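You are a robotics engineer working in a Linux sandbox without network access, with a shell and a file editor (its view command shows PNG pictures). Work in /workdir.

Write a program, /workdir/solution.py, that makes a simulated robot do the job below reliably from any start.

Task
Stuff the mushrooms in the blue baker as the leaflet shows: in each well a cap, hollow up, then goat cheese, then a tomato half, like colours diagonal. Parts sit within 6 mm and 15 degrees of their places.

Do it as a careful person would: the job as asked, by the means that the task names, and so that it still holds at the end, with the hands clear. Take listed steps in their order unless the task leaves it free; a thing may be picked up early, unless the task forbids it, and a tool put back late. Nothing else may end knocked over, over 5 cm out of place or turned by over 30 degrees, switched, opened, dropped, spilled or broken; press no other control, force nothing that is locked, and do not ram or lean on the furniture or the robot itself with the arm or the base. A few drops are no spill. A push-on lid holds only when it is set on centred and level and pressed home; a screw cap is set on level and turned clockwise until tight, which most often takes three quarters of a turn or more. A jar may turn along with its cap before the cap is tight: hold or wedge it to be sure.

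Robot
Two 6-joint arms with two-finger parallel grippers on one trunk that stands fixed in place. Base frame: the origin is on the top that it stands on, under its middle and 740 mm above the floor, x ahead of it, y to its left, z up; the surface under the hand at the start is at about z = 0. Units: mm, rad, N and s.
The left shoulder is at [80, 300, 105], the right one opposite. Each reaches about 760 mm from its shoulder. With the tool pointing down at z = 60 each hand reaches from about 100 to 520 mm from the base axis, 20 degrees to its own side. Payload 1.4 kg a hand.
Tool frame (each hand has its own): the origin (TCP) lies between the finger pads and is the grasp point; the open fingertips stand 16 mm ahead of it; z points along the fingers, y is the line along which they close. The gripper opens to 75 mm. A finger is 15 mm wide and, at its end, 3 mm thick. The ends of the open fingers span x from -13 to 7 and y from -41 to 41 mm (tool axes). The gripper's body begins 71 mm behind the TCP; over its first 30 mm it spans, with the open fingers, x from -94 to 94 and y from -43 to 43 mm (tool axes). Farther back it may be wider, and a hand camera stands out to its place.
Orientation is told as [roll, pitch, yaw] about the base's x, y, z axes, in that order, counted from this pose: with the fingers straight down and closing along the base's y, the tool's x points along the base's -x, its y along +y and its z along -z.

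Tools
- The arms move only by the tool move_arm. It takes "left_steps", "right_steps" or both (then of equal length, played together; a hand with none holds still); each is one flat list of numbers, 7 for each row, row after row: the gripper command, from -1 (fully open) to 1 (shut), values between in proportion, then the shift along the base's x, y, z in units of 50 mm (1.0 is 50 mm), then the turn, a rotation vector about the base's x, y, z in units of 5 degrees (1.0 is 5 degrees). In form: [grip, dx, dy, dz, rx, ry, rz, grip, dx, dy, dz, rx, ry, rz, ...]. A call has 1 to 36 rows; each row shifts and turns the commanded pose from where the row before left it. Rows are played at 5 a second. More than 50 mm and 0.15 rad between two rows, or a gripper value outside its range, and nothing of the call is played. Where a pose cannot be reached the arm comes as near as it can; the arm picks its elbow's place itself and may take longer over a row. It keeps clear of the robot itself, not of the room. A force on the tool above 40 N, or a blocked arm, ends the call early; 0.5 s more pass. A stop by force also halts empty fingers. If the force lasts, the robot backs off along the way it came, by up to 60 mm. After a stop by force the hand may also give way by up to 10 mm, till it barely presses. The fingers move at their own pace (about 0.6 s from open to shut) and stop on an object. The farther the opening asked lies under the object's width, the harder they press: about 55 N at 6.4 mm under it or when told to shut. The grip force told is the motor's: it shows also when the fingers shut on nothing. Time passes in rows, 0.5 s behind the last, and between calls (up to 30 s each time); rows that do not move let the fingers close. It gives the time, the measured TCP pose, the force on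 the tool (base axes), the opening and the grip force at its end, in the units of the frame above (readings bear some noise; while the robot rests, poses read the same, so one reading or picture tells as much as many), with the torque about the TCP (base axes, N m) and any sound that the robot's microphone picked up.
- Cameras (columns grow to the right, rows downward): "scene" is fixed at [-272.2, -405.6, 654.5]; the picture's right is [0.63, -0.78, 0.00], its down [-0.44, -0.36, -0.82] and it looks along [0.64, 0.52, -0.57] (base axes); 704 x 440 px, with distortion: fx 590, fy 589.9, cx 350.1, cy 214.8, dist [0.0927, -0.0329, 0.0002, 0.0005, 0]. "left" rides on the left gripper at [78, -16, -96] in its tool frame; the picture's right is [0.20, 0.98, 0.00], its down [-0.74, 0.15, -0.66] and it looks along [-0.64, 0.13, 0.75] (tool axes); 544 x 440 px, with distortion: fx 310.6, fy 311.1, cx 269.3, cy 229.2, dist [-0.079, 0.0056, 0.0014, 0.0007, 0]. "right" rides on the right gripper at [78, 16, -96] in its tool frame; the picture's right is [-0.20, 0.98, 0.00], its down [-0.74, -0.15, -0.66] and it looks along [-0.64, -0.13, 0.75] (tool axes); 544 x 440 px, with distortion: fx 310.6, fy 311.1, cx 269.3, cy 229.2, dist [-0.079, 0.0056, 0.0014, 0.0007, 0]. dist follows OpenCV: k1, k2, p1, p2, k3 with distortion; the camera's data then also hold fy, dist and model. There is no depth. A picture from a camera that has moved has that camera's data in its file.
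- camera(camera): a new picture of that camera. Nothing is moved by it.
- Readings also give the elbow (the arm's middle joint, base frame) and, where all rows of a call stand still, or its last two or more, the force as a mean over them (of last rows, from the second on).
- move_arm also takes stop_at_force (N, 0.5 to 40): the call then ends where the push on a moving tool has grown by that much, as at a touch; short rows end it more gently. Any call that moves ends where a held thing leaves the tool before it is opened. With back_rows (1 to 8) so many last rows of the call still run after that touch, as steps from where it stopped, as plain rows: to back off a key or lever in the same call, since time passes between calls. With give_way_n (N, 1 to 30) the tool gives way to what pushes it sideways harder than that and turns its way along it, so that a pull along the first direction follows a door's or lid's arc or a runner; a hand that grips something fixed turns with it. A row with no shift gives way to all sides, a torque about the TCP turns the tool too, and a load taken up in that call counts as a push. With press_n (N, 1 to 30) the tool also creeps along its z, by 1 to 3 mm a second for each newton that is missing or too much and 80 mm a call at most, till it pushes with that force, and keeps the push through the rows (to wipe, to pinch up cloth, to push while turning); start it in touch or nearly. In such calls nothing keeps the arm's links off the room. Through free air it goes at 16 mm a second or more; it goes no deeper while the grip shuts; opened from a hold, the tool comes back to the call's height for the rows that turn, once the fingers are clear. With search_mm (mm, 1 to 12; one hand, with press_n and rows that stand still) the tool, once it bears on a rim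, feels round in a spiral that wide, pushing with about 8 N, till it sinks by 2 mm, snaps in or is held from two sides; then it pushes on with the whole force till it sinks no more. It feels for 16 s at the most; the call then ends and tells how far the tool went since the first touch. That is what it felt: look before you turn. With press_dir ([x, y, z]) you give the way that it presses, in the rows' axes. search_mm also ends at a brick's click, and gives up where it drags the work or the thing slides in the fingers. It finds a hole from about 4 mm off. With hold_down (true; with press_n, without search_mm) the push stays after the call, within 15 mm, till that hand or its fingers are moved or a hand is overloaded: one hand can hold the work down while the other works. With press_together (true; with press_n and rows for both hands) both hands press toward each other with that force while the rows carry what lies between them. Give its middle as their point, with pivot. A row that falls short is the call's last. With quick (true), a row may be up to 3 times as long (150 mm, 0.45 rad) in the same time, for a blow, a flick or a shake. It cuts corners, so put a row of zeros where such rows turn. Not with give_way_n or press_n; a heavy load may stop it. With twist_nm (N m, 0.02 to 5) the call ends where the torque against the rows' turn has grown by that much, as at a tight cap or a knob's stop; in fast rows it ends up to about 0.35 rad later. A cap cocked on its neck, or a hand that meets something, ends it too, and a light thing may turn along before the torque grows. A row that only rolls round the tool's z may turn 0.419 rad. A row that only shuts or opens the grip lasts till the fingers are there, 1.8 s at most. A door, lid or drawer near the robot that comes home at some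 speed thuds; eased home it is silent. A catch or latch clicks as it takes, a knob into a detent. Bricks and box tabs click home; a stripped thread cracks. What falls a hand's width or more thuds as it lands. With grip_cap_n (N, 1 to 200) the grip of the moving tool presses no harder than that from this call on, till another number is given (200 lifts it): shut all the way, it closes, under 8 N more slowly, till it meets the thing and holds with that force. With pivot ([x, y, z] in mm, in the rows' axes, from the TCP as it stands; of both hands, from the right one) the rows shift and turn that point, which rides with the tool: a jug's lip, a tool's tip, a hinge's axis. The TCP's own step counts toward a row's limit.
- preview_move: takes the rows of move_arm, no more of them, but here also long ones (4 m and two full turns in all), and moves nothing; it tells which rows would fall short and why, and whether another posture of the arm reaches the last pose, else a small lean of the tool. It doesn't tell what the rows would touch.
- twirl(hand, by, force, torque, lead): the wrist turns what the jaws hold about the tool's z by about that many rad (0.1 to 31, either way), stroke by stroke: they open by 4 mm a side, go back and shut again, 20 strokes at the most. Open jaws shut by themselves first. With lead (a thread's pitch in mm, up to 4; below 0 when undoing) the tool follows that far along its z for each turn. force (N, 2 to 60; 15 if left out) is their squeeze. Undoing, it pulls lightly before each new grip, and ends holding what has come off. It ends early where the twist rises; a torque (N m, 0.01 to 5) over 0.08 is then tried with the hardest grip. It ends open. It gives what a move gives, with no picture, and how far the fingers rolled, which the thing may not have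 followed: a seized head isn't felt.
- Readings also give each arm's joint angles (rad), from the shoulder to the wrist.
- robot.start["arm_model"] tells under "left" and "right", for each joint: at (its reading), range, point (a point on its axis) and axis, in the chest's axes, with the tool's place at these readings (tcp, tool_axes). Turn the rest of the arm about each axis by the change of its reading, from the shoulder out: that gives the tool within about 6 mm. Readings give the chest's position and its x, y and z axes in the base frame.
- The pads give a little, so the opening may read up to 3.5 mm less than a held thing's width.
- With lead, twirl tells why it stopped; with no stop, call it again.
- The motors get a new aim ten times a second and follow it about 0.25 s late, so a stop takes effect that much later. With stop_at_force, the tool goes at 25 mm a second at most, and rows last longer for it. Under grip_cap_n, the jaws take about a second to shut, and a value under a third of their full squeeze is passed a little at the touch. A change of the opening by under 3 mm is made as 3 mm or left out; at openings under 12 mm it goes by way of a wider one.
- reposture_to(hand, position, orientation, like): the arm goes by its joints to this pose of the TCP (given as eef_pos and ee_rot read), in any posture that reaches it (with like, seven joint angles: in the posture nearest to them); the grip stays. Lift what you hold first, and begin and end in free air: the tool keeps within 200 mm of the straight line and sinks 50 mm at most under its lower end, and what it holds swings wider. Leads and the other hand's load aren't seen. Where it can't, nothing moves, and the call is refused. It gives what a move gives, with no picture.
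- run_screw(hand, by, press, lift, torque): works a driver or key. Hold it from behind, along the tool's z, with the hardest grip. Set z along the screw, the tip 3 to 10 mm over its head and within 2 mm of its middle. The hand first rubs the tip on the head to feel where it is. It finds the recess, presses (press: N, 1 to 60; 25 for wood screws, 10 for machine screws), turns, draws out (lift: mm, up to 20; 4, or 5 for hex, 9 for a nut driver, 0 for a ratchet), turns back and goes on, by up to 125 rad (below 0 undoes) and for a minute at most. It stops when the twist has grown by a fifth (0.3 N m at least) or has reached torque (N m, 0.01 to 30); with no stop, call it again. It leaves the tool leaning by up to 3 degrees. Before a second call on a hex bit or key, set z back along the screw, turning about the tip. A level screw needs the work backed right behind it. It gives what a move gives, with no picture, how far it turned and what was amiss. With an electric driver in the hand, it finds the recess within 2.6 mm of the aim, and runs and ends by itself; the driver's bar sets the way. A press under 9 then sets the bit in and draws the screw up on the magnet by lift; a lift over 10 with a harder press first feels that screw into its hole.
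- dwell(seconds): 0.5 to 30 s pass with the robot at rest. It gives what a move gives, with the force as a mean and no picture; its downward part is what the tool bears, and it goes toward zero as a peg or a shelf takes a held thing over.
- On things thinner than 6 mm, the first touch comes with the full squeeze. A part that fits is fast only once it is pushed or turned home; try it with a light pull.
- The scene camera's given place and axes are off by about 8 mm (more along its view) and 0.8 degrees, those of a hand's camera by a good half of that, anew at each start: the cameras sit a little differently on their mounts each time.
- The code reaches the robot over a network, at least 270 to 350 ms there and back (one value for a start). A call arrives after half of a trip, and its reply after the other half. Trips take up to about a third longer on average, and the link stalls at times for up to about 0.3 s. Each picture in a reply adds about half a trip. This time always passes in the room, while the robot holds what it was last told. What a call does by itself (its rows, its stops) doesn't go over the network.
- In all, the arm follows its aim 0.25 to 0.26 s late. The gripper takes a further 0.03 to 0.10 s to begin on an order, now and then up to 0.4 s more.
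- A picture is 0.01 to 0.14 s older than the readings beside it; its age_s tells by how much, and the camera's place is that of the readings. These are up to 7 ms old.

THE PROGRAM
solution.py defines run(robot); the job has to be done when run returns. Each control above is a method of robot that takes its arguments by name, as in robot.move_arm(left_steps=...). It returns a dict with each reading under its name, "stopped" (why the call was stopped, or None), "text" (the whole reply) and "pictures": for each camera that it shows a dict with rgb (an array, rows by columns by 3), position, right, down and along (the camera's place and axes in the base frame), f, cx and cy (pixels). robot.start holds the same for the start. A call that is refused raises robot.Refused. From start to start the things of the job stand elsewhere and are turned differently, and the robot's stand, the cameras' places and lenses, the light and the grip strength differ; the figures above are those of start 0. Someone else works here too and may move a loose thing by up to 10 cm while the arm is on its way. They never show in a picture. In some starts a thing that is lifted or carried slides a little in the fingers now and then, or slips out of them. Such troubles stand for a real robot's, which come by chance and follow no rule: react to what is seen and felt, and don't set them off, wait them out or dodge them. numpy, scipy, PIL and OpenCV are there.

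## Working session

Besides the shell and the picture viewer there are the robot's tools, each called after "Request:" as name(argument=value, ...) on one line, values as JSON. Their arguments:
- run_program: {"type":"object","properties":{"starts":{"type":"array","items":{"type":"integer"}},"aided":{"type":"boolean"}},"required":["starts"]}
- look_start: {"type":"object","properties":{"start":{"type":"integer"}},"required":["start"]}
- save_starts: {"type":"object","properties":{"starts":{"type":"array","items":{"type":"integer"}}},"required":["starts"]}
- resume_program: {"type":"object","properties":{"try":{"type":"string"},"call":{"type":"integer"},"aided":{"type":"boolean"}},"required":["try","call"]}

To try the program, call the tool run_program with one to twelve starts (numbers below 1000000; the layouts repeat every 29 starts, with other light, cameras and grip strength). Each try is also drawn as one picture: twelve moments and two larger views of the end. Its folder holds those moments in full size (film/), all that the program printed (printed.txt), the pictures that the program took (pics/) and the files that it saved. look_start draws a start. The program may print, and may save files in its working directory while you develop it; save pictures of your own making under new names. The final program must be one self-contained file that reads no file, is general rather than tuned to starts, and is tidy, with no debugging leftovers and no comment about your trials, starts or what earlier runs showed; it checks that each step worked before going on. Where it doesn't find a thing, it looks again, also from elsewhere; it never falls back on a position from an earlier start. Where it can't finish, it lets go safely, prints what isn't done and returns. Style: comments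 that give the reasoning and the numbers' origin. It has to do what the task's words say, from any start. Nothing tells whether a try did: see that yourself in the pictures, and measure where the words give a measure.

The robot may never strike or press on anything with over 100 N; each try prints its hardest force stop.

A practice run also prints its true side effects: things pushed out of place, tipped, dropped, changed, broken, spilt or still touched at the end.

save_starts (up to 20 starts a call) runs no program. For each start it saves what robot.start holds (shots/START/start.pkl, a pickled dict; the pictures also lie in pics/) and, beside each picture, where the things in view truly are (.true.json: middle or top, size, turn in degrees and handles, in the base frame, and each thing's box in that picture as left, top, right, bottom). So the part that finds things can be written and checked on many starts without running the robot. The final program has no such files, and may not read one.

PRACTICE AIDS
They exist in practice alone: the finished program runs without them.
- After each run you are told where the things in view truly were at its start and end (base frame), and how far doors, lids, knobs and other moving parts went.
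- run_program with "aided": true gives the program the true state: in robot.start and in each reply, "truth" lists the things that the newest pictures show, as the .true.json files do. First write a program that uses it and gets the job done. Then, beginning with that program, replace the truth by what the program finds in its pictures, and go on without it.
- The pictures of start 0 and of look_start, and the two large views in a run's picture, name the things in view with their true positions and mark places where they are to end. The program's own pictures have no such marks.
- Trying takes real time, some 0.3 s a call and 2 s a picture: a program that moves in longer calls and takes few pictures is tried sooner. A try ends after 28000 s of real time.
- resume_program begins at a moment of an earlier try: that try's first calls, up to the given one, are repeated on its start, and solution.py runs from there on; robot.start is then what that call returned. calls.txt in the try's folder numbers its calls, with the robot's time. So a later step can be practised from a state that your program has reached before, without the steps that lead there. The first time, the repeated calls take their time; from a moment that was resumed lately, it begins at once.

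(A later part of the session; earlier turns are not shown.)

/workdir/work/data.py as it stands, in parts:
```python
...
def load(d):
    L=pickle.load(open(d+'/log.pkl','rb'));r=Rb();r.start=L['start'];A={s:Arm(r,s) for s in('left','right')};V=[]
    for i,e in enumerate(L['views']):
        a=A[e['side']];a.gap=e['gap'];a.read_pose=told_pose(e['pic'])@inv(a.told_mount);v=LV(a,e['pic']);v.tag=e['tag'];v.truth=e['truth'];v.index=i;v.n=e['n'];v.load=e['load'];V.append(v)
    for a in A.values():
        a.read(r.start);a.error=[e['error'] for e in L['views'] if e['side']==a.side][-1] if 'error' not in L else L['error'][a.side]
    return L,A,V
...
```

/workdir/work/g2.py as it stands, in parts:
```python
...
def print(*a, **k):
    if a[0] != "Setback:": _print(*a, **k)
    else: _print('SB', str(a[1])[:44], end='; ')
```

```bash
cd /workdir; cat src/00_head.py src/10_geometry.py src/20_view.py src/30_arm.py
```

```text
"""Stuff four mushrooms in the blue baker: a cap, a goat cheese and a tomato half in each well.

The leaflet has all four caps go in first, then the cheeses, then the tomato halves, red
on one diagonal and yellow on the other. The program goes about it like this:

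1. Both hands look over the table. The readings are off by millimetres and degrees, so the
   baker, whose shape is known, serves as a ruler to find each arm's errors.
2. The same views give a height map of the table and the places of the parts.
3. For each part, an arm and a hold are chosen that suit both its place and its well.
   Where none does, the part is put down on the way and taken anew.
4. The hand's camera guides the last millimetres. It sees the fingers, the part and the
   baker in one picture, so most of what the arm is still off cancels out.
5. Each part is looked at once it is let go, and the baker after each layer. Whatever has
   slipped, been moved or sits askew is looked for and taken again.

Lengths are in mm and angles in rad, unless degrees are named.
"""
import cv2
import numpy as np
from numpy.linalg import inv, norm
from scipy.ndimage import uniform_filter
from scipy.spatial.transform import Rotation
# ---------------------------------------------------------------- geometry
# Poses are 4 x 4 matrices, and most helpers also take whole arrays of them.

def turn(axis, angle):
    """The turn by an angle about the x, y or z axis (0, 1 or 2)."""
    angle = np.asarray(angle, float)
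    i, j = (axis + 1) % 3, (axis + 2) % 3
    pose = np.tile(np.eye(4), angle.shape + (1, 1))
    pose[..., i, i] = pose[..., j, j] = np.cos(angle)
    pose[..., j, i], pose[..., i, j] = np.sin(angle), -np.sin(angle)
    return pose


def shift(vector):
    """The pose that only shifts."""
    vector = np.asarray(vector, float)
    pose = np.tile(np.eye(4), vector.shape[:-1] + (1, 1))
    pose[..., :3, 3] = vector
    return pose


def nudge(six):
    """The pose made of a shift and a rotation vector."""
    pose = shift(six[:3])
    pose[:3, :3] = cv2.Rodrigues(np.array(six[3:], float))[0]
    return pose


def carry(pose, points):
    """Points given in a pose's own axes, in the axes round it."""
    return points @ np.swapaxes(pose[..., :3, :3], -1, -2) + pose[..., None, :3, 3]


def unit(vectors):
    """Vectors scaled to length 1."""
    return vectors / np.maximum(norm(vectors, axis=-1, keepdims=True), 1e-9)


def circle(count):
    """Unit vectors evenly round the z axis."""
    angle = np.arange(count) * 2 * np.pi / count
    return np.stack([np.cos(angle), np.sin(angle), 0 * angle], -1)


def lean(pose):
    """The angle between a pose's z axis and the plumb line, in degrees."""
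    return np.degrees(np.arccos(np.clip(abs(pose[..., 2, 2]), 0, 1)))


def laid_flat(pose):
    """The level pose on the table that has the same place and heading."""
    return shift([*pose[:2, 3], 0]) @ turn(2, np.arctan2(pose[1, 0], pose[0, 0]))


def apart(a, b):
    """The distance between two poses as seen from above."""
    return norm(a[..., :2, 3] - b[..., :2, 3], axis=-1)


def to_segment(points, a, b):
    """The distance of points from the line between a and b."""
    along = np.clip(((points - a) * (b - a)).sum(-1) / ((b - a) ** 2).sum(-1), 0, 1)
    return norm(points - a - along[..., None] * (b - a), axis=-1)


def refine(misfit, x, spread, noise, rounds=4):
    """Least squares that ignores outliers, for unknowns expected within `spread` of zero.

    Misfits well over `noise` lose their say (Cauchy weights). Neighbouring edge
    points share their errors, so each counts as a fifth of a measurement.
    """
    spread = np.asarray(spread, float)
    for _ in range(rounds):
        now = misfit(x)
        slope = np.stack([(misfit(x + 1e-3 * step) - now) / 1e-3 for step in np.diag(spread)])
        weighted = slope * 0.2 / (noise ** 2 + now ** 2)
        x = x - spread * np.linalg.solve(weighted @ slope.T + np.eye(len(x)),
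                                         weighted @ now + x / spread)
    return x


# ---------------------------------------------------------------- pictures

# A finger's outline as its hand's camera sees it (tool axes, y from the pad's face):
# down the back edge, across the tip and up the outer front edge, which has a kink.
FINGER_OUTLINE = np.array([[-42.6, 0.6, -31.9], [-4.2, -1.1, 12.3], [7.3, -0.8, 13.8],
                           [8.1, 1.8, 13.9], [8.7, 6.3, -13.7], [7.1, 37.3, -84.6]])
BODY_ROW = 335          # the gripper's body fills the picture from about here down
FAINTEST_EDGE = 0.025   # a change of 2.5 % a pixel stands just clear of the grain


def finger_outline(gap, side):
    """That outline for the finger on one side (1 or -1) of an opening."""
    return (FINGER_OUTLINE + [0, gap / 2, 0]) * [1, side, 1]


def told_pose(picture):
    """Where the robot believes the camera to be."""
    pose = shift(picture["position"])
    axes = np.transpose([picture["right"], picture["down"], picture["along"]])
    pose[:3, :3] = Rotation.from_matrix(axes).as_matrix()
    return pose


class View:
    """A picture of a hand's camera, with the arm's posture when it was taken."""

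    def __init__(self, arm, picture):
        self.arm, self.rgb, self.gap = arm, picture["rgb"], arm.gap
        self.soft = cv2.GaussianBlur(self.rgb.astype(np.float32), (0, 0), 0.8)
        # In log colours a shadow is a mere offset; the 8 calms the grain in the dark.
        self.logs = np.log(self.soft + 8)
        self.focal = np.array([picture["f"], picture["fy"]])
        self.centre = np.array([picture["cx"], picture["cy"]])
        self.dist = np.array(picture["dist"], float)
        self.joints = arm.joints

    @property
    def tool(self):
        """The tool's pose then, by what is known of the arm's errors now."""
        return self.arm.true_pose(self.joints)

    @property
    def camera(self):
        return self.tool @ self.arm.mount()

    @property
    def eye(self):
        return self.camera[:3, 3]

    @property
    def wood(self):
        """The log colour of the table, the warmest thing that fills much of any view."""
        colours = self.logs[self.clear() > 0][::7]
        warmth = colours[:, 0] - colours[:, 2]
        return np.median(colours[warmth >= np.percentile(warmth, 70)], 0)

    def project(self, points, camera=None):
        """Pixels of points; what lies far outside the lens's field stays outside the picture."""
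        camera = self.camera if camera is None else camera
        local = (points - camera[:3, 3]) @ camera[:3, :3]
        depth = np.maximum(local[..., 2:], 0.4 * norm(local, axis=-1, keepdims=True))
        xy = local[..., :2] / depth
        k1, k2, p1, p2, k3 = self.dist
        r2 = np.minimum((xy ** 2).sum(-1, keepdims=True), 1.8)      # 1.8 is just past the corners
        bent = xy * (1 + r2 * (k1 + r2 * (k2 + r2 * k3)) + 2 * xy @ [[p2], [p1]]) + r2 * [p2, p1]
        return bent * self.focal + self.centre

    def clear(self, things=()):
        """1 where the picture shows the room, 0 where the hand or these point sets hide it."""
        mask = np.ones(self.rgb.shape[:2], np.uint8)
        for side in (-1, 1):
            pixels = self.project(finger_outline(self.gap, side), self.arm.mount())
            down = [[pixels[-1, 0], len(mask)], [pixels[0, 0], len(mask)]]
            cv2.fillPoly(mask, [np.vstack([pixels, down]).round().astype(np.int32)], 0)
        mask[BODY_ROW:] = 0
        for points in things:
            cv2.fillConvexPoly(mask, cv2.convexHull(self.project(points).astype(np.int32)), 0)
        return cv2.erode(mask, np.ones((5, 5)))

    def from_above(self, image, xs, ys, z):
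        """An image laid out on the level z (rows along x), and where that is in sight."""
        x, y = np.meshgrid(xs, ys, indexing="ij")
        pixels = self.project(np.stack([x, y, np.full(x.shape, z)], -1))
        return sample(image, pixels), sample(self.clear(), pixels) > 0

    def across(self, points, tangents, camera=None):
        """Pixels of edge points, and the picture's directions square to the edge."""
        pixels = self.project(points, camera)
        along = unit(self.project(points + 0.1 * tangents, camera) - pixels)
        return pixels, along[:, ::-1] * [-1, 1]


def sample(image, pixels):
    """An image's values at a 2D array of pixels; zero outside it."""
    return cv2.remap(image, np.ascontiguousarray(pixels, np.float32), None, cv2.INTER_LINEAR)


def disc(radius):
    """A round kernel for growing and shrinking masks."""
    return cv2.getStructuringElement(cv2.MORPH_ELLIPSE, (2 * round(radius) + 1,) * 2)


def scan_lines(pixels, normals, reach):
    """Short lines of pixels across an edge, in half-pixel steps, and these steps."""
    steps = np.arange(-reach - 1, reach + 1.1, 0.5)
    return pixels[:, None] + normals[:, None] * steps[:, None], steps


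def blur_at(reach):
    """How many pixels an edge may be off when it is sought this far: half a pixel at best."""
    return max(0.5, reach / 5)


def peaks(values, steps):
    """For each row: where it peaks (by a parabola through its best three), and how high."""
    best = values[:, 1:-1].argmax(1) + 1
    before, top, after = (values[np.arange(len(best)), best + k] for k in (-1, 0, 1))
    fine = (before - after) / np.minimum(before - 2 * top + after, -1e-9)
    return steps[best] + 0.25 * np.clip(fine, -2, 2), top


def rise(values):
    """The slope along scan lines, per pixel."""
    return cv2.GaussianBlur(np.gradient(values, 0.5, axis=1), (5, 1), 1)


class Edges:
    """Points of a model, each with the place and direction of the edge found for it."""

    def __init__(self, view, points, pixels, normals):
        self.view, self.points, self.pixels, self.normals = view, points, pixels, normals

    def misfit(self, pose, camera):
        """By how many pixels each point misses its edge, with the model at this pose."""
        seen = self.view.project(carry(pose, self.points), camera)
        return ((seen - self.pixels) * self.normals).sum(1)


# ---------------------------------------------------------------- the arms

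# The arm's build, from robot.start["arm_model"]. Its joints are: swivel, shoulder,
# elbow, wrist pitch (these three in one upright plane), wrist swing and roll.
SHOULDER_OUT, SHOULDER_UP = 20.0, 105.0
UPPER_ARM, FOREARM, FOREARM_BEND, WRIST_LINK = 264.0, 252.24, 0.2402, 74.0
WRIST_TO_TCP = np.array([44.0, 0.0, 166.3])
# Its ranges, but the swivel is kept from facing backward and the elbow 0.2 rad short of straight.
JOINTS_LOW = np.array([-2.0, -1.536, 0.44, -1.536, -1.536, -2.059])
JOINTS_HIGH = np.array([2.0, 2.059, 3.054, 1.536, 1.536, 2.059])
TOOL_DOWN = np.diag([-1.0, 1.0, -1.0, 1.0])
FULL_OPENING = 75.0

# What makes the readings wrong: the six joints' zeros, the TCP's place at rest, the hand's
# seat on the wrist and the camera's seat on the hand. Their usual sizes follow the robot's
# data: fingertips some mm and 2 to 6 degrees off, a hand's camera 4.5 mm and half a degree.
ZEROS, ARM_SHIFT, HAND_SHIFT = slice(0, 6), slice(6, 9), slice(9, 12)
CAMERA_SHIFT, CAMERA_TURN = slice(12, 15), slice(15, 18)
ERROR_SPREAD = np.repeat([0.007, 0.04, 1.5, 1.5, 4.5, 0.006], 3)
# The arm also sags under its own weight, as pictures of known places show: the shoulder by
# so many rad for each mm that the wrist stands out, and the wrist by so many with the hand level.
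SHOULDER_SAG, WRIST_SAG = 4e-5, 0.015


def sag(joints):
    """What gravity adds to the joints' readings, beyond what it does at rest (365 mm out)."""
    _, lift, bend, pitch, swing, _ = np.moveaxis(joints, -1, 0)
    out = UPPER_ARM * np.sin(lift) + FOREARM * np.sin(lift + bend - FOREARM_BEND)
    added = np.zeros(np.shape(joints))
    added[..., 1] = SHOULDER_SAG * (out - 365)
    added[..., 3] = WRIST_SAG * np.sin(lift + bend + pitch) * np.cos(swing)
    return added


class Setback(Exception):
    """A step did not work out; the job looks at the table and tries again."""


class Arm:
    """One arm. Joint angles are as read; poses are true ones, as far as `error` is known."""

    def __init__(self, robot, side):
        self.robot, self.side = robot, side
        self.sign = 1 if side == "left" else -1
        self.foot = np.array([60.0, 300.0 * self.sign, 0.0])
        self.read(robot.start)
        self.told_mount = inv(self.read_pose) @ told_pose(robot.start["pictures"][side])
        self.rest = self.joints
        self.error = np.zeros(len(ERROR_SPREAD))
        self.opening = FULL_OPENING     # as ordered
        self.load = None                # the part in the fingers, with its pose in tool axes

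    def read(self, reply):
        """Take in the readings of a reply."""
        pose = shift(reply[self.side + "_eef_pos"])
        pose[:3, :3] = Rotation.from_euler("xyz", reply[self.side + "_ee_rot"]).as_matrix()
        self.read_pose, self.gap = pose @ TOOL_DOWN, reply[self.side + "_finger_gap"]

    @property
    def width(self):
        """The widest that the fingers stand during the next move."""
        return max(self.gap, self.opening)

    @property
    def joints(self):
        return self.inverse(self.read_pose)

    @property
    def pose(self):
        return self.true_pose(self.joints)

    def links(self, joints):
        """The poses of the shoulder, the elbow, the wrist's two joints and the tool."""
        swivel, lift, bend, pitch, swing, roll = np.moveaxis(joints, -1, 0)
        shoulder = shift(self.foot) @ turn(2, swivel) @ shift([SHOULDER_OUT, 0, SHOULDER_UP])
        elbow = shoulder @ turn(1, lift) @ shift([0, 0, UPPER_ARM])
        wrist = elbow @ turn(1, bend - FOREARM_BEND) @ shift([0, 0, FOREARM])
        hand = wrist @ turn(1, pitch + FOREARM_BEND - np.pi) @ shift([0, 0, -WRIST_LINK])
        tool = hand @ turn(0, swing) @ turn(2, roll) @ TOOL_DOWN @ shift(WRIST_TO_TCP)
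        return shoulder, elbow, wrist, hand, tool

    def inverse(self, pose):
        """The joint angles for a pose; beyond the arm's reach the elbow comes out straight."""
        x, y, z = np.moveaxis((pose @ shift(-WRIST_TO_TCP))[..., :3, 3] - self.foot, -1, 0)
        swivel = np.arctan2(y, x)
        m = turn(2, -swivel) @ pose @ TOOL_DOWN
        pitch = np.arctan2(m[..., 0, 2], m[..., 2, 2])
        swing = -np.arcsin(np.clip(m[..., 1, 2], -1, 1))
        roll = np.arctan2(m[..., 1, 0], m[..., 1, 1])
        out = np.hypot(x, y) + WRIST_LINK * np.sin(pitch) - SHOULDER_OUT
        up = z + WRIST_LINK * np.cos(pitch) - SHOULDER_UP
        cosine = (out ** 2 + up ** 2 - UPPER_ARM ** 2 - FOREARM ** 2) / (2 * UPPER_ARM * FOREARM)
        bend = np.arccos(np.clip(cosine, -1, 1))
        lift = np.arctan2(out, up) - np.arctan2(FOREARM * np.sin(bend),
                                                UPPER_ARM + FOREARM * np.cos(bend))
        bend = bend + FOREARM_BEND
        return np.stack([swivel, lift, bend, pitch + np.pi - lift - bend, swing, roll], -1)

    def arm_shift(self, error):
        """The readings are nearly right at rest, whatever the zeros; this shift makes them so."""
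        read, true = self.links(np.array([self.rest, self.rest + error[ZEROS]]))[-1]
        return error[ARM_SHIFT] + (read - true @ shift(error[HAND_SHIFT]))[:3, 3]

    def true_pose(self, joints, error=None):
        """Where the tool truly is when the joints read like this."""
        error = self.error if error is None else error
        tool = self.links(joints + error[ZEROS] + sag(joints))[-1]
        return shift(self.arm_shift(error)) @ tool @ shift(error[HAND_SHIFT])

    def joints_for(self, pose):
        """How the joints have to read for the tool to be truly at a pose."""
        tool = shift(-self.arm_shift(self.error)) @ pose @ shift(-self.error[HAND_SHIFT])
        joints = self.inverse(tool) - self.error[ZEROS]
        return joints - sag(joints)

    def mount(self, error=None):
        """The camera's true pose in tool axes."""
        error = self.error if error is None else error
        return shift(error[CAMERA_SHIFT]) @ self.told_mount @ nudge([0, 0, 0, *error[CAMERA_TURN]])

    def slant(self, poses, point):
        """By how many degrees off the plumb line the camera sees a point from these tool poses."""
        return np.degrees(np.arccos(unit((poses @ self.mount())[..., :3, 3] - point)[..., 2]))

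    def joint_room(self, joints):
        """How far the nearest joint is from its end, by the reading or in truth."""
        both = np.stack([joints, joints + self.error[ZEROS]])
        return np.minimum(both - JOINTS_LOW, JOINTS_HIGH - both).min((0, -1))

    def rows(self, path):
        """Rows that lead from the measured pose through these joint angles.

        Counting from the measured pose makes each call take out the lag left by the last.
        """
        poses = np.concatenate([[self.read_pose], self.links(np.array(path))[-1]])
        turns = Rotation.from_matrix((poses[1:] @ inv(poses[:-1]))[:, :3, :3]).as_rotvec()
        grip = np.full(len(turns), 1 - 2 * self.opening / FULL_OPENING)
        return np.c_[grip, np.diff(poses[:, :3, 3], axis=0) / 50, turns / np.radians(5)]

    def play(self, rows, **options):
        """Play rows, 36 to a call. A stop by force, a block or a slip is a setback."""
        for first in range(0, len(rows), 36):
            steps = {self.side + "_steps": rows[first:first + 36].ravel().tolist()}
            reply = self.robot.move_arm(**steps, **options)
            self.read(reply)
            if reply["stopped"]:
                raise Setback(reply["stopped"])

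    def follow(self, path, stride):
        """Play a densely sampled path in rows of `stride` mm at most (and 0.13 of 0.15 rad)."""
        path = np.vstack([self.joints, path])
        rows = self.rows(path[1:])
        size = np.maximum(norm(rows[:, 1:4], axis=1) * 50 / stride,
                          norm(rows[:, 4:], axis=1) * np.radians(5) / 0.13)
        done = np.r_[0, np.cumsum(size)]
        marks = np.linspace(0, done[-1], int(done[-1]) + 2)[1:]
        path = np.stack([np.interp(marks, done, angles) for angles in path.T], -1)
        self.play(self.rows(path))

    def slide(self, goal, stride=15.0):
        """Go a short way in a straight line."""
        start = self.pose
        twist = Rotation.from_matrix((inv(start) @ goal)[:3, :3]).as_rotvec()
        poses = [shift(t * (goal - start)[:3, 3]) @ start @ nudge([0, 0, 0, *(t * twist)])
                 for t in np.linspace(0, 1, 13)[1:]]
        self.follow(self.joints_for(np.array(poses)), stride)

    def settle(self, goal):
        """Friction leaves the tool a few mm off; some small steps more take that out.

        Gives what is left. A step down that the tool doesn't follow adds to its push on
        whatever it may bear on, so such steps add up to 3 mm at most.
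        """
        ordered = lowest = self.pose[2, 3]
        for _ in range(6):
            miss, lowest = (goal - self.pose)[:3, 3], min(lowest, self.pose[2, 3])
            down = np.clip(-miss[2], 0, 3 - np.clip(lowest - ordered, 0, 3))
            if norm(miss[:2]) < 0.8 and down < 0.8 and miss[2] < 1.2:       # the joints' play
                break
            ordered -= down
            self.slide(shift([0, 0, max(-miss[2], 0) - down]) @ goal)
        return (goal - self.pose)[:3, 3]

    def is_allowed(self, path):
        """Whether the robot's own guard against self-collision lets this path through."""
        steps = {self.side + "_steps": self.rows(path).ravel().tolist()}
        return f"{self.side} hand would fall short" not in self.robot.preview_move(**steps)["text"]

    def set_opening(self, opening, **options):
        """Move the fingers alone."""
        self.opening = opening
        self.play(np.array([[1 - 2 * opening / FULL_OPENING, 0, 0, 0, 0, 0, 0]]), **options)

    def shut(self, force):
        """Close on a part. A gentle grip takes up to two seconds, which are ten rows."""
        self.opening = 0
        self.play(np.tile([1.0, 0, 0, 0, 0, 0, 0], (10, 1)), grip_cap_n=force)

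    def look(self):
        """A new view from this hand's camera."""
        picture = self.robot.camera(camera=self.side)["pictures"][self.side]
        # The arm settles by up to 1 mm after a move's reading; the picture tells where to.
        self.read_pose = told_pose(picture) @ inv(self.told_mount)
        return View(self, picture)
```

```bash
cd /workdir; cat src/60_room.py src/62_table.py src/50_parts.py
```

```text
# ---------------------------------------------------------------- room to move

STEP = 2.5      # the size of a cell of the map, which covers all that the arms reach
MAP_X, MAP_Y = np.arange(-200, 800, STEP), np.arange(-650, 750, STEP)
GRID_X, GRID_Y = np.meshgrid(MAP_X, MAP_Y, indexing="ij")
# The arm is true to 2 or 3 mm, so the first margin is a must, and each further one a gain.
MARGINS = (2.5, 5.0, 10.0, 15.0, 20.0)
MARGIN_COST = np.array([np.inf, 6.0, 2.5, 1.0, 0.4, 0.0])     # by the number of margins kept
CRUISE = 45.0       # over a cap that lies askew on a board, should one be put in the way
# The housings of the wrist's swing and pitch motors, in the axes of the swing joint.
WRIST_POINTS = np.vstack([circle(6)[:, ::-1] * 35 + [95, 0, 0], circle(8) * 45 + [0, 0, 60]])
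# The camera pole as capsules (ends and radius), as preview_move keeps clear of it.
POLE = [([0, 0, 0], [0, 0, 35], 56), ([0, 0, 35], [0, 0, 75], 45),
        ([0, 0, 100], [-200, 0, 446], 28)]
LINK_RADII = (55, 50, 50, 50, 100)      # of capsules round an arm, from its foot to its hand


def cells(points):
    """The map's cells under points."""
    index = ((points[..., :2] - [MAP_X[0], MAP_Y[0]]) / STEP).round().astype(int)
    return tuple(np.moveaxis(np.clip(index, 0, np.array(GRID_X.shape) - 1), -1, 0))


def hand_points(opening, camera):
    """Points along the edges of the fingers, the gripper's body and the camera, in tool axes.

    The body's measures are from the robot's data, the fingers' from their outline in pictures.
    """
    edges = []
    for side in (-1, 1):
        tip_front, tip_back, kink, front, inner, back, outer = (np.array([
            [8, 2.5, 16], [-4, 2.5, 15], [9, 6.5, -14], [10, 28, -82], [10, 0, -75],
            [-90, 0, -54], [-90, 23, -54]]) + [0, opening / 2, 0]) * [1, side, 1]
        low, high = np.array([[-94, 43 * side, -72], [-94, 43 * side, -101]])
        edges += [(tip_front, tip_back), (tip_front, kink), (kink, front), (kink, inner),
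                  (tip_back, back), (tip_back, outer), (front, outer), (outer, outer * [1, 0, 1]),
                  (low, low * [1, 0, 1]), (low, high)]
    points = [np.linspace(a, b, 2 + int(norm(b - a) / 16)) for a, b in edges]
    box = camera + [[x, y, z] for x in (-18, 20) for y in (-20, 0, 20) for z in (-19, 16)]
    return np.vstack(points + [box, circle(8) * 35 + [-44, 0, -130]])


def nearness_cost(to_robot):
    """The capsules are true to about 8 mm; touching one costs as much as the least margin."""
    return MARGIN_COST[1] * np.exp(-to_robot / 8)


class Space:
    """What one arm has to keep clear of: a height map, the pole, itself and the other arm."""

    def __init__(self, arm, other, other_joints, heights):
        self.arm = arm
        self.maps = [cv2.dilate(heights, disc(margin / STEP)) for margin in MARGINS]
        chain = [other.foot] + [link[:3, 3] for link in other.links(other_joints)]
        self.capsules = ([(np.array(a), np.array(b), radius) for a, b, radius in POLE]
                         + list(zip(chain, chain[1:], LINK_RADII))
                         + [(arm.foot, arm.foot + [0, 0, 80], LINK_RADII[0])])

    def measure(self, poses, opening, load=None, floor=-np.inf):
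        """For each tool pose: the margins kept to things, mm to the robot and rad to joint ends."""
        joints = self.arm.joints_for(poses)
        slack = self.arm.joint_room(joints)
        kept, to_robot, ok = np.zeros(len(poses), int), np.zeros(len(poses)), slack > 0
        shoulder, elbow, _, wrist, _ = self.arm.links(joints[ok])
        hand = hand_points(opening, self.arm.told_mount[:3, 3])
        # The fingertips may come close to what is under them; the rest keeps up to 12 mm.
        headroom = np.clip((15 - hand[:, 2]) / 6, 0, 12)
        if load is not None:
            hand = np.vstack([hand, load.hull])
            headroom = np.r_[headroom, np.full(len(load.hull), 6)]
        points = np.concatenate([carry(poses[ok], hand), carry(wrist, WRIST_POINTS)], 1)
        height = points[..., 2] - np.r_[headroom, np.full(len(WRIST_POINTS), 12)]
        under = cells(points)
        kept[ok] = sum((height > np.maximum(level[under], floor)).all(1) for level in self.maps)
        upper_arm = (shoulder[:, None, :3, 3], elbow[:, None, :3, 3], 42)
        to_robot[ok] = np.min([to_segment(points, a, b).min(1) - radius
                               for a, b, radius in self.capsules + [upper_arm]], 0)
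        return kept, to_robot, slack

    def cost(self, poses, opening, load=None, floor=-np.inf):
        """How awkward each tool pose is: 0 with room all round, infinite where it won't do.

        The joints keep some room, since the last corrections need a few degrees of it.
        """
        kept, to_robot, slack = self.measure(poses, opening, load, floor)
        cramped = 4 * np.exp(-np.maximum(slack, 0) / 0.08)
        cost = MARGIN_COST[kept] + nearness_cost(to_robot) + cramped
        return np.where((slack > 0.03) & (to_robot > 0), cost, np.inf)

    def way(self, stops, arch):
        """Tool poses from one posture to the next, raised to an arch of this height at least."""
        t, legs = np.linspace(0, 1, 30), []
        for a, b in zip(stops, stops[1:]):
            leg = self.arm.true_pose(a + t[:, None] * (b - a))
            level = leg[0, 2, 3] + t * (leg[-1, 2, 3] - leg[0, 2, 3])
            leg[:, 2, 3] = np.maximum(leg[:, 2, 3], level + arch * np.sqrt(4 * t * (1 - t)))
            legs.append(leg)
        return np.concatenate(legs)

    def route(self, goal):
        """Joint angles along the lowest safe way to a pose, or None.

        A low way is preferred, since a part that slips from low down stays upright.
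        """
        arm, best = self.arm, (np.inf, None)
        start, end = arm.joints, arm.joints_for(goal)
        drawn_in = [np.r_[q[0], 0.1, 1.75, 1.2, 0, q[5]] for q in (start, end)]
        ways = [([start, end], arch) for arch in (0, 25, 50, 90)]
        ways += [([start, *via, end], 0) for via in (drawn_in[:1], drawn_in[1:], drawn_in)]
        for detour, way in enumerate(ways):
            if best[0] < detour / 2:        # no longer way can be better
                break
            poses = self.way(*way)
            kept, to_robot, slack = self.measure(poses, arm.width, arm.load)
            # Where it begins in a tight spot, the way only must not be tighter.
            if (slack.min() < min(0.01, slack[0] - 0.01) or kept[2:].min() < min(1, kept[0])
                    or to_robot.min() < min(0, to_robot[0] - 1)):
                continue
            tightness = np.minimum(MARGIN_COST[kept], 20)
            cost = detour / 2 + tightness.max() + tightness.mean() + nearness_cost(to_robot.min())
            if cost < best[0]:
                path = arm.joints_for(poses)
                # Close to the robot, its own guard has the last word.
                if to_robot.min() > 25 or arm.is_allowed(path[2::3]):
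                    best = (cost, path)
        return best[1]
# ---------------------------------------------------------------- the table

LEAFLET_WIDTH, LEAFLET_TOP, LEAFLET_SLOPE = 420.0, 265.0, 1.73      # A3, leaning back 30 degrees
BOARD, SLATE = (220, 175, 12), (280, 145, 7)        # what the parts are laid out on
LAYERS = 3
FARTHEST_ROLL = 250.0       # a generous bound for how far a part gets from where it fell


def recipe(well):
    """What the leaflet shows in a well, from the bottom up: red is far left and near right."""
    return ["cap", "cheese", "red" if WELLS[well, 0] * WELLS[well, 1] > 0 else "yellow"]


def depth_within(area):
    """For each cell of the map, how many mm it lies inside an area."""
    return cv2.distanceTransform(np.uint8(area), cv2.DIST_L2, 3) * STEP


def mosaic(views):
    """The table from above, in log colours against the wood's, and where it was seen."""
    total, weights = 0, 0
    for view in views:
        logs, seen = view.from_above(view.logs - view.wood, MAP_X, MAP_Y, 4)
        x, y, z = view.eye
        # Steep views count most, and each fades out at its borders so that it leaves no seam.
        steep = z ** 2 / ((GRID_X - x) ** 2 + (GRID_Y - y) ** 2 + z ** 2)
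        weight = steep ** 6 * np.minimum(depth_within(seen), 20)
        total, weights = total + logs * weight[..., None], weights + weight
    return np.float32(total / np.maximum(weights, 1e-9)[..., None]), weights > 0


def find_slab(shade, free, size):
    """The cells under a slab of this size that has more `shade` than the table, if any."""
    def inside(x, y, yaw, grown):
        u, v = x * np.cos(yaw) + y * np.sin(yaw), y * np.cos(yaw) - x * np.sin(yaw)
        return (abs(u) < size[0] / 2 + grown) & (abs(v) < size[1] / 2 + grown)

    # Shadows and things on it spoil its face, so only a 6 mm band along its border counts.
    contrast = np.clip((shade - cv2.GaussianBlur(shade, (0, 0), 6 / STEP)) / 0.04, -1, 1) * free
    x, y = np.meshgrid(*[np.arange(-68, 69) * STEP] * 2, indexing="ij")
    best = (0.2, np.zeros(shade.shape, bool))       # a fifth of a perfect border
    for yaw in np.radians(np.arange(0, 180, 2)):
        border = 2.0 * inside(x, y, yaw, 0) - inside(x, y, yaw, -6) - inside(x, y, yaw, 6)
        score = cv2.filter2D(contrast, -1, border / abs(border).sum())
        i, j = np.unravel_index(score.argmax(), score.shape)
        if score[i, j] > best[0]:
            best = (score[i, j], inside(GRID_X - MAP_X[i], GRID_Y - MAP_Y[j], yaw, 0))
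    return best[1]


def leaflet_heights(foot):
    """The heights under a leaflet that stands with its foot at this x."""
    return np.clip((GRID_X - foot) * LEAFLET_SLOPE, 0, LEAFLET_TOP)


def find_furniture(warmth, seen):
    """The heights of the leaflets ahead and the wall at the left: where the wood ends in a line."""
    def wood_ends(axis):
        """From -1 where the wood goes on to 1 where it ends; what wasn't seen is in doubt."""
        drop = np.roll(warmth, 2, axis) - np.roll(warmth, -2, axis)
        return np.where(np.roll(seen, 2, axis) & np.roll(seen, -2, axis),
                        np.clip(drop / 0.12 - 1, -1, 1), 0.2)

    heights = np.where(~seen & (GRID_X > 450), LEAFLET_TOP, 0)
    score = uniform_filter(wood_ends(0), (3, int(LEAFLET_WIDTH / STEP)), mode="constant") + 1
    # The leaflets stand at the edge of the hands' reach: this job's, and the next job's.
    for side in (abs(GRID_Y - 150) < 250, GRID_Y < -400):
        i, j = np.unravel_index((score * side * (abs(GRID_X - 520) < 100)).argmax(), score.shape)
        # 6 mm are added before it and 10 mm at its ends, for what the pictures are off.
        behind = abs(GRID_Y - MAP_Y[j]) < LEAFLET_WIDTH / 2 + 10
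        heights = np.maximum(heights, behind * leaflet_heights(MAP_X[i] - 6))
    along = wood_ends(1)[abs(MAP_X - 380) < 200].mean(0)
    edge = np.append(MAP_Y[(MAP_Y > 460) & (along > 0)], MAP_Y[-1])[0]
    # The wall stands a little over 20 mm off the table's edge.
    return np.float32(np.where((GRID_Y > edge + 20) | (GRID_X > 700), 1000, heights))


class Table:
    """What is known of the table: furniture, the baker, the stacks in it and the loose parts."""

    def __init__(self):
        # Until it has been looked at, the hands keep high and go little beyond where they begin.
        self.furniture = np.float32(np.where(GRID_Y > 500, 1000, leaflet_heights(440).clip(65)))
        self.ground = np.zeros_like(self.furniture)
        self.bare = np.zeros(GRID_X.shape, bool)
        self.baker = None
        self.stacks = [[] for _ in WELLS]       # the parts in each well, in the baker's axes
        self.loose = []
        self.let_go = []        # parts as they left the fingers, on purpose or not

    def survey(self, views):
        """Map the furniture, the levels that parts may lie on, and where these are bare."""
        colours, seen = mosaic(views)
        warmth = colours[..., 0] - colours[..., 2]
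        self.furniture = find_furniture(warmth, seen)
        # Bare ground is of one hue all over; cables and the like are not.
        hue = cv2.GaussianBlur(colours[..., 0] - 2 * colours[..., 1] + colours[..., 2], (0, 0), 1)
        free = seen & (self.furniture == 0)
        self.bare = free & (cv2.morphologyEx(hue, cv2.MORPH_GRADIENT, disc(2)) < 0.1)
        # The maple board is brighter than the table, and the slate is cooler.
        wood = cv2.erode(np.uint8(self.bare & (warmth > -0.35)), disc(2))
        board, slate = find_slab(colours.mean(2), wood, BOARD), find_slab(-warmth, free, SLATE)
        plates = (abs(GRID_X - 60) < 36) & (abs(abs(GRID_Y) - 300) < 101)       # under the arms
        self.ground = np.float32(np.max([board * BOARD[2], slate * SLATE[2], plates * 10], 0))

    def place_of(self, well):
        """The part that the leaflet shows next in a well, in the baker's axes."""
        kinds, layer = recipe(well), len(self.stacks[well])
        height = WELL_BOTTOM + sum(SHAPES[kind].seat for kind in kinds[:layer])
        return Part(kinds[layer], shift(WELLS[well] + [0, 0, height]))

    @property
    def layer(self):
        """How many layers are complete. The leaflet has each done in all wells before the next."""
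        return min(map(len, self.stacks))

    @property
    def next_wells(self):
        return [well for well, stack in enumerate(self.stacks) if len(stack) == self.layer < LAYERS]

    def is_sound(self, well):
        """False if the cap in a well was pushed near the 6 mm allowed; it has to be set anew."""
        return all(norm(cap.foot[:2] - WELLS[well, :2]) < 5.5 for cap in self.stacks[well][:1])

    @property
    def placed(self):
        return [part.within(self.baker) for stack in self.stacks for part in stack]

    @property
    def filling(self):
        return [part.hull for stack in self.stacks for part in stack]

    def support(self, points):
        """The height at which a part would come to rest over each of some points."""
        x, y, _ = np.moveaxis(carry(inv(self.baker), points), -1, 0)
        heights = np.where(on_baker(x, y), BAKER_TOP, self.ground[cells(points)])
        for well, stack in zip(WELLS, self.stacks):
            out = np.hypot(x - well[0], y - well[1])
            heights[out < WELL_FLOOR[0]] = WELL_BOTTOM
            for part in stack:
                heights[out < part.shape.radius] = part.pose[2, 3] + part.shape.seat
        return heights

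    def rested(self, part, way=np.array([0, 0, -1.0])):
        """A part moved up or down, along a way that drops by 1, to the nearest place of rest.

        Its size in a picture tells its distance poorly: on a tomato 200 mm away, a pixel
        makes 10 mm. So the size decides only at a step, where either level may bear it.
        """
        drops = part.lowest[2] - np.arange(0, 63, 0.25)     # a full stack is 62 mm high
        lines = part.lowest + drops[:, None] * way + circle(6)[:, None] * part.shape.radius / 3
        landings = drops[(abs(lines[..., 2] - self.support(lines)) + 0.05 * abs(drops)).argmin(1)]
        return part.within(shift(np.clip(0, landings.min(), landings.max()) * way))

    def as_loose(self, part, eye):
        """Where something newly seen would lie; None if it can't be a loose part."""
        sight = (part.middle - eye) / (eye - part.middle)[2]
        # From above the stacks, the nearest support is the first that the line of sight meets.
        part = self.rested(part.within(shift(-50 * sight)), sight)
        known = any(to_segment(each.middle, eye, 2 * part.middle - eye) < each.shape.radius
                    for each in self.placed if each.kind == part.kind)
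        printed = self.furniture[cells(part.middle)] > 0        # a picture on the leaflet
        # From above, a plug passes for a part on its side, and only a fall puts one so.
        fallen = any(apart(each.pose, part.pose) < FARTHEST_ROLL
                     for each in self.let_go if each.kind == part.kind)
        return None if known or printed or part.on_its_side and not fallen else part

    def note(self, parts):
        """Take in parts as just seen, the best seen first, in place of what was known there."""
        fresh = []
        for part in parts:
            if not any(map(part.overlaps, fresh)):
                fresh.append(part)
        self.loose = fresh + [old for old in self.loose if not any(map(old.overlaps, fresh))]
        return fresh

    def covers(self, part, well):
        """Whether a loose part is in the way of filling a well."""
        return apart(part.pose, self.baker @ shift(WELLS[well])) < part.shape.radius + WELL_RIM[0]

    def heights(self, without=None):
        """The height of whatever stands on each cell of the map, but for one part if given."""
        heights = self.ground.copy()
        if self.baker is not None:
            local = carry(inv(self.baker), np.stack([GRID_X, GRID_Y, 0 * GRID_X], -1))
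            heights[on_baker(local[..., 0], local[..., 1])] = BAKER_TOP
        for part in sorted(self.loose + self.placed, key=lambda part: part.hull[:, 2].max()):
            if without is None or apart(part.pose, without.pose) > 10:
                outline = cv2.convexHull(np.stack(cells(part.hull)[::-1], -1).astype(np.int32))
                cv2.fillConvexPoly(heights, outline, part.hull[:, 2].max())
        return np.maximum(heights, self.furniture)

    def free_spots(self, kind):
        """Two places to put a part down for a while: level, bare and in reach of both hands."""
        heights, radius = self.heights(), SHAPES[kind].radius
        free = self.bare & (heights == self.ground) & (heights <= SLATE[2])
        level = cv2.morphologyEx(heights, cv2.MORPH_GRADIENT, disc(1)) == 0
        to_edge, to_thing = depth_within(free & level) - radius, depth_within(free) - radius
        # Room counts as far as the fingers need it; both hands are most at ease 260 mm ahead.
        score = (np.minimum(to_thing, 40) + np.minimum(to_edge, 20)
                 - 0.2 * np.hypot(GRID_X - 260, GRID_Y - 20))
        score[to_edge < 8] = -np.inf
        spots = []
        while len(spots) < 2 and score.max() > -np.inf:
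            i, j = np.unravel_index(score.argmax(), score.shape)
            spots.append(Part(kind, shift([MAP_X[i], MAP_Y[j], heights[i, j]])))
            score[np.hypot(GRID_X - MAP_X[i], GRID_Y - MAP_Y[j]) < 70] = -np.inf
        return spots

    def lacking(self):
        """In words, what is still to be done."""
        if self.baker is None:
            return "the baker wasn't found, so all four wells are empty"
        notes = []
        for well, stack in enumerate(self.stacks):
            x, y, _ = self.baker[:3, :3] @ WELLS[well]
            rest = ", ".join(NAMES[kind] for kind in recipe(well)[len(stack):])
            if rest:
                notes.append(f"the {'far' if x > 0 else 'near'} {'left' if y > 0 else 'right'} "
                             f"well lacks its {rest}")
        return "; ".join(notes) or "the full wells couldn't be checked a last time"
# ---------------------------------------------------------------- the parts

FINGERTIP = 17.0    # the tool's z of the fingers' ends: 16 mm, and 1 mm for the camera's seat
FINGERTIPS = np.array([[x, y, FINGERTIP] for x in (-4, 8) for y in (-1.0, 1.0)])
LEVEL = 10.0        # degrees; a smaller tilt is within the scatter of the fits
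TIPPED = 55.0       # degrees; from about atan(radius / half the height) on, a part falls over


class Shape:
    """A round part. Heights count from the middle of its underside."""

    def __init__(self, profile, ring, grip, tips, force, surround, seat):
        self.profile = np.array(profile, float)     # radius and height, from the bottom up
        self.radius, self.height = self.profile.max(0)
        self.ring = ring            # radius and height of a sharp edge on its top, if it has one
        self.grip = grip            # the height at which the pads take it
        self.tips = tips            # how far down the fingertips reach
        self.force = force          # the limit for the grip, in N
        self.surround = surround    # the height of what is under the fingertips in its place
        self.seat = seat            # the height at which the next layer rests on it
        # Points on its surface: few for keeping clear of it, many for its outline in pictures.
        self.hull, self.skin = (
            np.vstack([circle(count) * r + [0, 0, z] for r, z in self.profile])
            for count in (12, 90))

    def opening(self, play):
        """The opening that leaves so much play on each side."""
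        return min(FULL_OPENING, 2 * (self.radius + play))

    def hold(self, pitch, roll):
        """The tool's pose on the part, leaning about the line between the pads and across it.

        A fingertip spans x from -4 to 8. Its lower corner goes to the height for the tips,
        and the part's axis midway across the pad as that is at the height for the grip.
        A roll raises one finger, so both then go a little deeper.
        """
        way, slope = (1 if pitch >= 0 else -1), abs(np.tan(pitch)) + 1e-9
        behind = (self.grip - self.tips) * slope
        ahead = min(behind / slope ** 2, 12 / np.cos(pitch) - behind)
        corner = (shift([way * (ahead - behind) / 2, 0, self.grip]) @ turn(0, roll)
                  @ shift([0, 0, self.tips - self.grip - self.radius * roll ** 2]))
        return corner @ turn(1, pitch) @ TOOL_DOWN @ shift([6 * way - 2, 0, -FINGERTIP])

    def side_hold(self, pitch, spin):
        """The same for a part on its side: the pads across its middle and 6 mm past its axis."""
        return (shift([0, 0, min(self.grip, self.height / 2)]) @ turn(1, pitch) @ turn(2, spin)
                @ TOOL_DOWN @ shift([-2, 0, 6 - FINGERTIP]))


# The profiles come from outlines fitted in close pictures. Soft food dents from 7 N and the
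# jaws pass their limit by up to 4 N, so only the springy, heavier cap gets more than the least.
CAP = Shape([(16, 0), (21, 2.2), (24.8, 5.2), (27.8, 9), (29.6, 14), (29.7, 17.5), (28.5, 21),
             (25.7, 24.3)], ring=(22.6, 24), grip=16, tips=9.5, force=3, surround=9, seat=15)
CHEESE = Shape([(15.8, 0), (16.6, 0.8), (16.6, 19.2), (15.8, 20)],
               ring=(16, 19.8), grip=16, tips=10, force=1, surround=9.3, seat=20)
TOMATO = Shape([(12.8, 0), (13.1, 3), (13.1, 6), (12.8, 9), (12.1, 12.1), (11, 15.2),
                (9.4, 17.3), (7.5, 19.2), (5.3, 20.4), (2, 21.1)],
               ring=None, grip=8, tips=2.5, force=1, surround=0, seat=21)
SHAPES = {"cap": CAP, "cheese": CHEESE, "red": TOMATO, "yellow": TOMATO}
NAMES = {"cap": "mushroom cap", "cheese": "goat cheese",
         "red": "red tomato half", "yellow": "yellow tomato half"}


class Part:
    """A cap, a cheese or a tomato half at a pose."""

    def __init__(self, kind, pose):
        self.kind, self.shape, self.pose = kind, SHAPES[kind], pose
        self.doubts = 0     # how often it was looked for here in vain

    def __str__(self):
        return NAMES[self.kind]

    @property
    def hull(self):
        return carry(self.pose, self.shape.hull)

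    @property
    def middle(self):
        return carry(self.pose, np.array([[0, 0, self.shape.height / 2]]))[0]

    @property
    def foot(self):
        """The point under its middle that is as low as its lowest point."""
        return np.r_[self.middle[:2], self.hull[:, 2].min()]

    @property
    def lowest(self):
        """Where it bears on its support."""
        return self.foot if lean(self.pose) < LEVEL else self.hull[self.hull[:, 2].argmin()]

    @property
    def on_its_side(self):
        return lean(self.pose) > TIPPED

    def within(self, frame):
        """The same part in the axes round the frame that its pose is given in."""
        return Part(self.kind, frame @ self.pose)

    def moved(self, x):
        """Shifted along the table's axes, and tilted about its middle and its own x and y."""
        move = nudge([*x[:3], *(self.pose[:3, :2] @ x[3:])])
        return self.within(shift(self.middle) @ move @ shift(-self.middle))

    def level(self):
        """The same part standing level, its middle where it was."""
        return Part(self.kind, shift(self.middle - [0, 0, self.shape.height / 2]))

    def under(self, other):
        """The same part, shifted sideways till its middle is in plumb with another's."""
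        return self.within(shift((other.middle - self.middle) * [1, 1, 0]))

    def overlaps(self, other):
        """Whether the two are too close to be lying side by side."""
        return apart(self.pose, other.pose) < max(self.shape.radius, other.shape.radius) + 3
```

```bash
cd /workdir/work; cat > z10.py <<'E'
import pickle,numpy as np
R=pickle.load(open('z9_0.pkl','rb'))+pickle.load(open('z9_1.pkl','rb'))
for r in R:
    if r['miss']>=8 and r['ag']>.6: print(r['run'],r['i'],r['tag'],round(float(r['miss'])),round(r['ag'],2),'cur',round(float(r['rough'][0]),2),round(float(r['so'][0]),2),'new',round(float(r['rough'][2]),2),round(float(r['so'][2]),2),r['pose'][:3,3].round(),r['inb'])
E
python3 z10.py; cat ed.py; cat build.py
```

```text
022_start46 4 survey 567 0.62 cur 0.42 0.55 new 0.55 0.7 [ 330. -356.   10.] False
022_start46 16 survey 413 0.64 cur 0.14 0.54 new 0.34 0.52 [ 439. -209.    0.] False
022_start46 17 survey 12 0.93 cur 0.79 0.49 new 0.77 0.56 [115. 511.   2.] False
022_start56 4 survey 567 0.61 cur 0.29 0.61 new 0.15 0.58 [ 429. -274.    1.] False
022_start56 5 survey 566 0.66 cur 0.33 0.56 new 0.13 0.5 [ 436. -272.    1.] False
022_start56 14 survey 9 0.88 cur 0.79 0.97 new 0.82 0.99 [167. 307.   1.] False
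022_start56 14 survey 9 0.92 cur 0.93 0.95 new 0.98 0.99 [277. 324.  13.] False
022_start56 14 survey 13 0.82 cur 0.68 0.93 new 0.75 0.98 [400. 303.   3.] False
022_start56 27 examine 155 0.6 cur 0.85 0.28 new 0.74 0.29 [438. 118.  24.] False
022_start59 4 survey 360 0.6 cur 0.38 0.47 new 0.5 0.43 [ 256. -295.    9.] False
022_start59 4 survey 427 0.66 cur 0.26 0.16 new 0.93 0.18 [ 420. -290.    7.] False
023_start62 4 survey 496 0.69 cur 0.26 0.09 new 0.86 0.11 [ 419. -290.    8.] False
023_start64 5 survey 464 0.66 cur 0.22 0.08 new 0.2 0.05 [ 393. -233.    8.] False
023_start68 4 survey 535 0.6 cur 0.33 0.11 new 0.28 0.11 [ 262. -335.    8.] False
023_start68 18 survey 11 0.6 cur 0.73 0.93 new 0.72 0.94 [340. 208.   1.] False
023_start70 4 survey 467 0.65 cur 0.25 0.09 new 0.23 0.07 [ 255. -231.   11.] False
023_start70 5 survey 487 0.6 cur 0.19 0.03 new 0.17 0.02 [ 341. -229.    9.] False
023_start70 5 survey 533 0.64 cur 0.34 0.49 new 0.13 0.45 [ 378. -265.    9.] False
024_start61 5 survey 532 0.61 cur 0.15 0.1 new 0.31 0.1 [ 425. -282.   10.] False
024_start73 4 survey 578 0.68 cur 0.25 0.31 new 0.5 0.31 [ 416. -288.    9.] False
024_start73 5 survey 569 0.63 cur 0.27 0.09 new 0.31 0.07 [ 392. -289.    9.] False
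024_start76 4 survey 367 0.65 cur 0.32 0.11 new 0.33 0.09 [ 308. -330.    8.] False
024_start76 4 survey 394 0.61 cur 0.24 0.1 new 0.88 0.12 [ 426. -296.   -0.] False
024_start76 5 survey 395 0.7 cur 0.31 0.21 new 0.71 0.19 [ 432. -291.    3.] False
024_start78 5 survey 448 0.64 cur 0.16 0.09 new 0.16 0.1 [ 380. -229.    8.] False
029_start95 3 survey 8 0.88 cur 0.96 0.76 new 0.99 0.88 [435. 278.  -0.] False
031_start108 5 survey 364 0.61 cur 0.31 0.22 new 0.24 0.16 [ 395. -229.    9.] False
031_start108 7 survey 9 0.74 cur 0.64 0.53 new 0.84 0.72 [195.  65.  -3.] False
031_start108 8 survey 11 0.79 cur 0.7 0.8 new 0.75 0.91 [191.  61.   0.] False
031_start108 14 survey 12 0.9 cur 0.79 0.91 new 0.8 0.98 [222. 283.   0.] False
031_start108 20 survey 9 0.81 cur 0.82 0.86 new 0.84 0.91 [193.  63.  -0.] False
031_start108 44 examine 247 0.73 cur 0.29 0.15 new 0.5 0.15 [ 425. -190.    5.] False
031_start108 61 examine 11 0.84 cur 0.72 0.91 new 0.9 0.91 [423. 164.  12.] False
022_start51 5 survey 481 0.61 cur 0.27 0.42 new 0.41 0.43 [ 432. -192.    8.] False
022_start58 34 examine 253 0.64 cur 0.22 0.08 new 0.23 0.1 [ 372. -234.    2.] False
022_start58 34 examine 238 0.71 cur 0.21 0.07 new 0.49 0.11 [ 414. -187.    9.] False
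022_start60 4 survey 490 0.64 cur 0.29 0.12 new 0.29 0.09 [ 312. -331.    8.] False
022_start60 4 survey 495 0.62 cur 0.2 0.07 new 0.87 0.09 [ 430. -297.    0.] False
022_start60 5 survey 484 0.65 cur 0.22 0.02 new 0.33 0.03 [ 423. -287.   10.] False
023_start65 1 survey 9 0.9 cur 0.85 0.82 new 0.97 0.97 [257. 454.   4.] False
023_start65 3 survey 9 0.96 cur 0.83 0.84 new 0.88 0.92 [365. 305.   4.] False
023_start65 4 survey 584 0.61 cur 0.38 0.64 new 0.34 0.61 [ 414. -269.    8.] False
023_start65 5 survey 582 0.67 cur 0.4 0.46 new 0.15 0.4 [ 422. -266.    9.] False
023_start65 14 survey 9 0.81 cur 0.82 0.91 new 0.87 0.99 [276. 297.   2.] False
023_start67 5 survey 425 0.6 cur 0.25 0.49 new 0.36 0.5 [ 426. -190.    7.] False
023_start67 19 survey 54 0.67 cur 0.88 0.56 new 0.58 0.49 [430. 181.  26.] False
023_start69 4 survey 311 0.65 cur 0.26 0.08 new 0.25 0.06 [ 308. -283.   10.] False
023_start69 4 survey 374 0.6 cur 0.41 0.62 new 0.21 0.6 [ 427. -327.    1.] False
023_start69 5 survey 9 0.75 cur 0.72 0.72 new 0.77 0.75 [303.  21.  -1.] False
023_start69 5 survey 317 0.61 cur 0.21 0.06 new 0.15 0.03 [ 387. -278.    8.] False
023_start69 5 survey 371 0.62 cur 0.5 0.5 new 0.18 0.46 [ 431. -322.    3.] False
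023_start69 5 survey 301 0.61 cur 0.32 0.47 new 0.63 0.49 [ 432. -245.    1.] False
023_start69 51 examine 245 0.64 cur 0.34 0.17 new 0.33 0.15 [ 430. -242.    3.] False
023_start71 6 survey 9 0.91 cur 0.73 0.68 new 0.96 0.91 [449. 190.  -2.] False
024_start5 48 examine 8 0.77 cur 0.91 1.0 new 0.97 0.98 [376. 102.  11.] True
024_start77 4 survey 489 0.6 cur 0.1 0.05 new 0.89 0.08 [ 424. -297.    0.] False
024_start77 5 survey 487 0.71 cur 0.22 0.16 new 0.79 0.17 [ 431. -294.    1.] False
024_start81 4 survey 499 0.61 cur 0.23 0.05 new 0.24 0.03 [ 302. -234.   11.] False
024_start81 4 survey 574 0.61 cur 0.31 0.66 new 0.15 0.58 [ 422. -279.    1.] False
024_start81 5 survey 576 0.61 cur 0.37 0.6 new 0.12 0.56 [ 430. -277.    1.] False
024_start86 4 survey 396 0.61 cur 0.28 0.12 new 0.88 0.13 [ 427. -297.    0.] False
029_start94 2 survey 9 0.71 cur 0.41 0.44 new 0.54 0.56 [274. 286.  -2.] False
029_start94 3 survey 11 0.84 cur 0.81 0.81 new 0.9 0.93 [367. 305.   2.] False
029_start94 14 survey 8 0.85 cur 0.77 0.92 new 0.79 0.98 [278. 297.   3.] False
029_start96 4 survey 508 0.61 cur 0.27 0.56 new 0.16 0.55 [ 431. -273.    1.] False
029_start96 5 survey 503 0.61 cur 0.36 0.13 new 0.15 0.11 [ 412. -264.   10.] False
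029_start96 5 survey 424 0.61 cur 0.25 0.48 new 0.41 0.49 [ 433. -188.    8.] False
029_start96 28 examine 232 0.66 cur 0.3 0.14 new 0.23 0.16 [ 337. -263.    7.] False
029_start96 28 examine 250 0.69 cur 0.32 0.46 new 0.18 0.42 [ 432. -260.    8.] False
029_start98 4 survey 358 0.66 cur 0.36 0.55 new 0.26 0.42 [ 264. -330.    2.] False
029_start98 4 survey 318 0.61 cur 0.6 0.79 new 0.37 0.68 [ 356. -286.    9.] False
029_start98 5 survey 238 0.62 cur 0.82 0.53 new 0.75 0.52 [ 349. -205.   10.] False
029_start98 5 survey 320 0.6 cur 0.18 0.13 new 0.37 0.42 [ 398. -279.    8.] False
029_start98 5 survey 363 0.65 cur 0.67 0.64 new 0.2 0.5 [ 428. -314.   10.] False
029_start98 5 survey 296 0.62 cur 0.41 0.16 new 0.82 0.18 [ 434. -240.    6.] False
def sub(f,a,b,n=1):
    f='/workdir/src/'+f;s=open(f).read(); assert a in s,(f,a); open(f,'w').write(s.replace(a,b,n))
def between(f,a,b,new):
    f='/workdir/src/'+f;s=open(f).read(); i=s.index(a); j=s.index(b,i) if b else len(s); open(f,'w').write(s[:i]+new+s[j:])
import sys,glob
src='\n\n\n'.join(open(f).read().strip('\n') for f in sorted(glob.glob('/workdir/src/*.py')))+'\n'
open('/workdir/work/lib.py','w').write(src)
if len(sys.argv)>1:
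    extra=''.join(open('/workdir/work/'+f+'.py').read() for f in sys.argv[1:] if f!='final')
    open('/workdir/solution.py','w').write(src.rstrip()+'\n'+extra)
```

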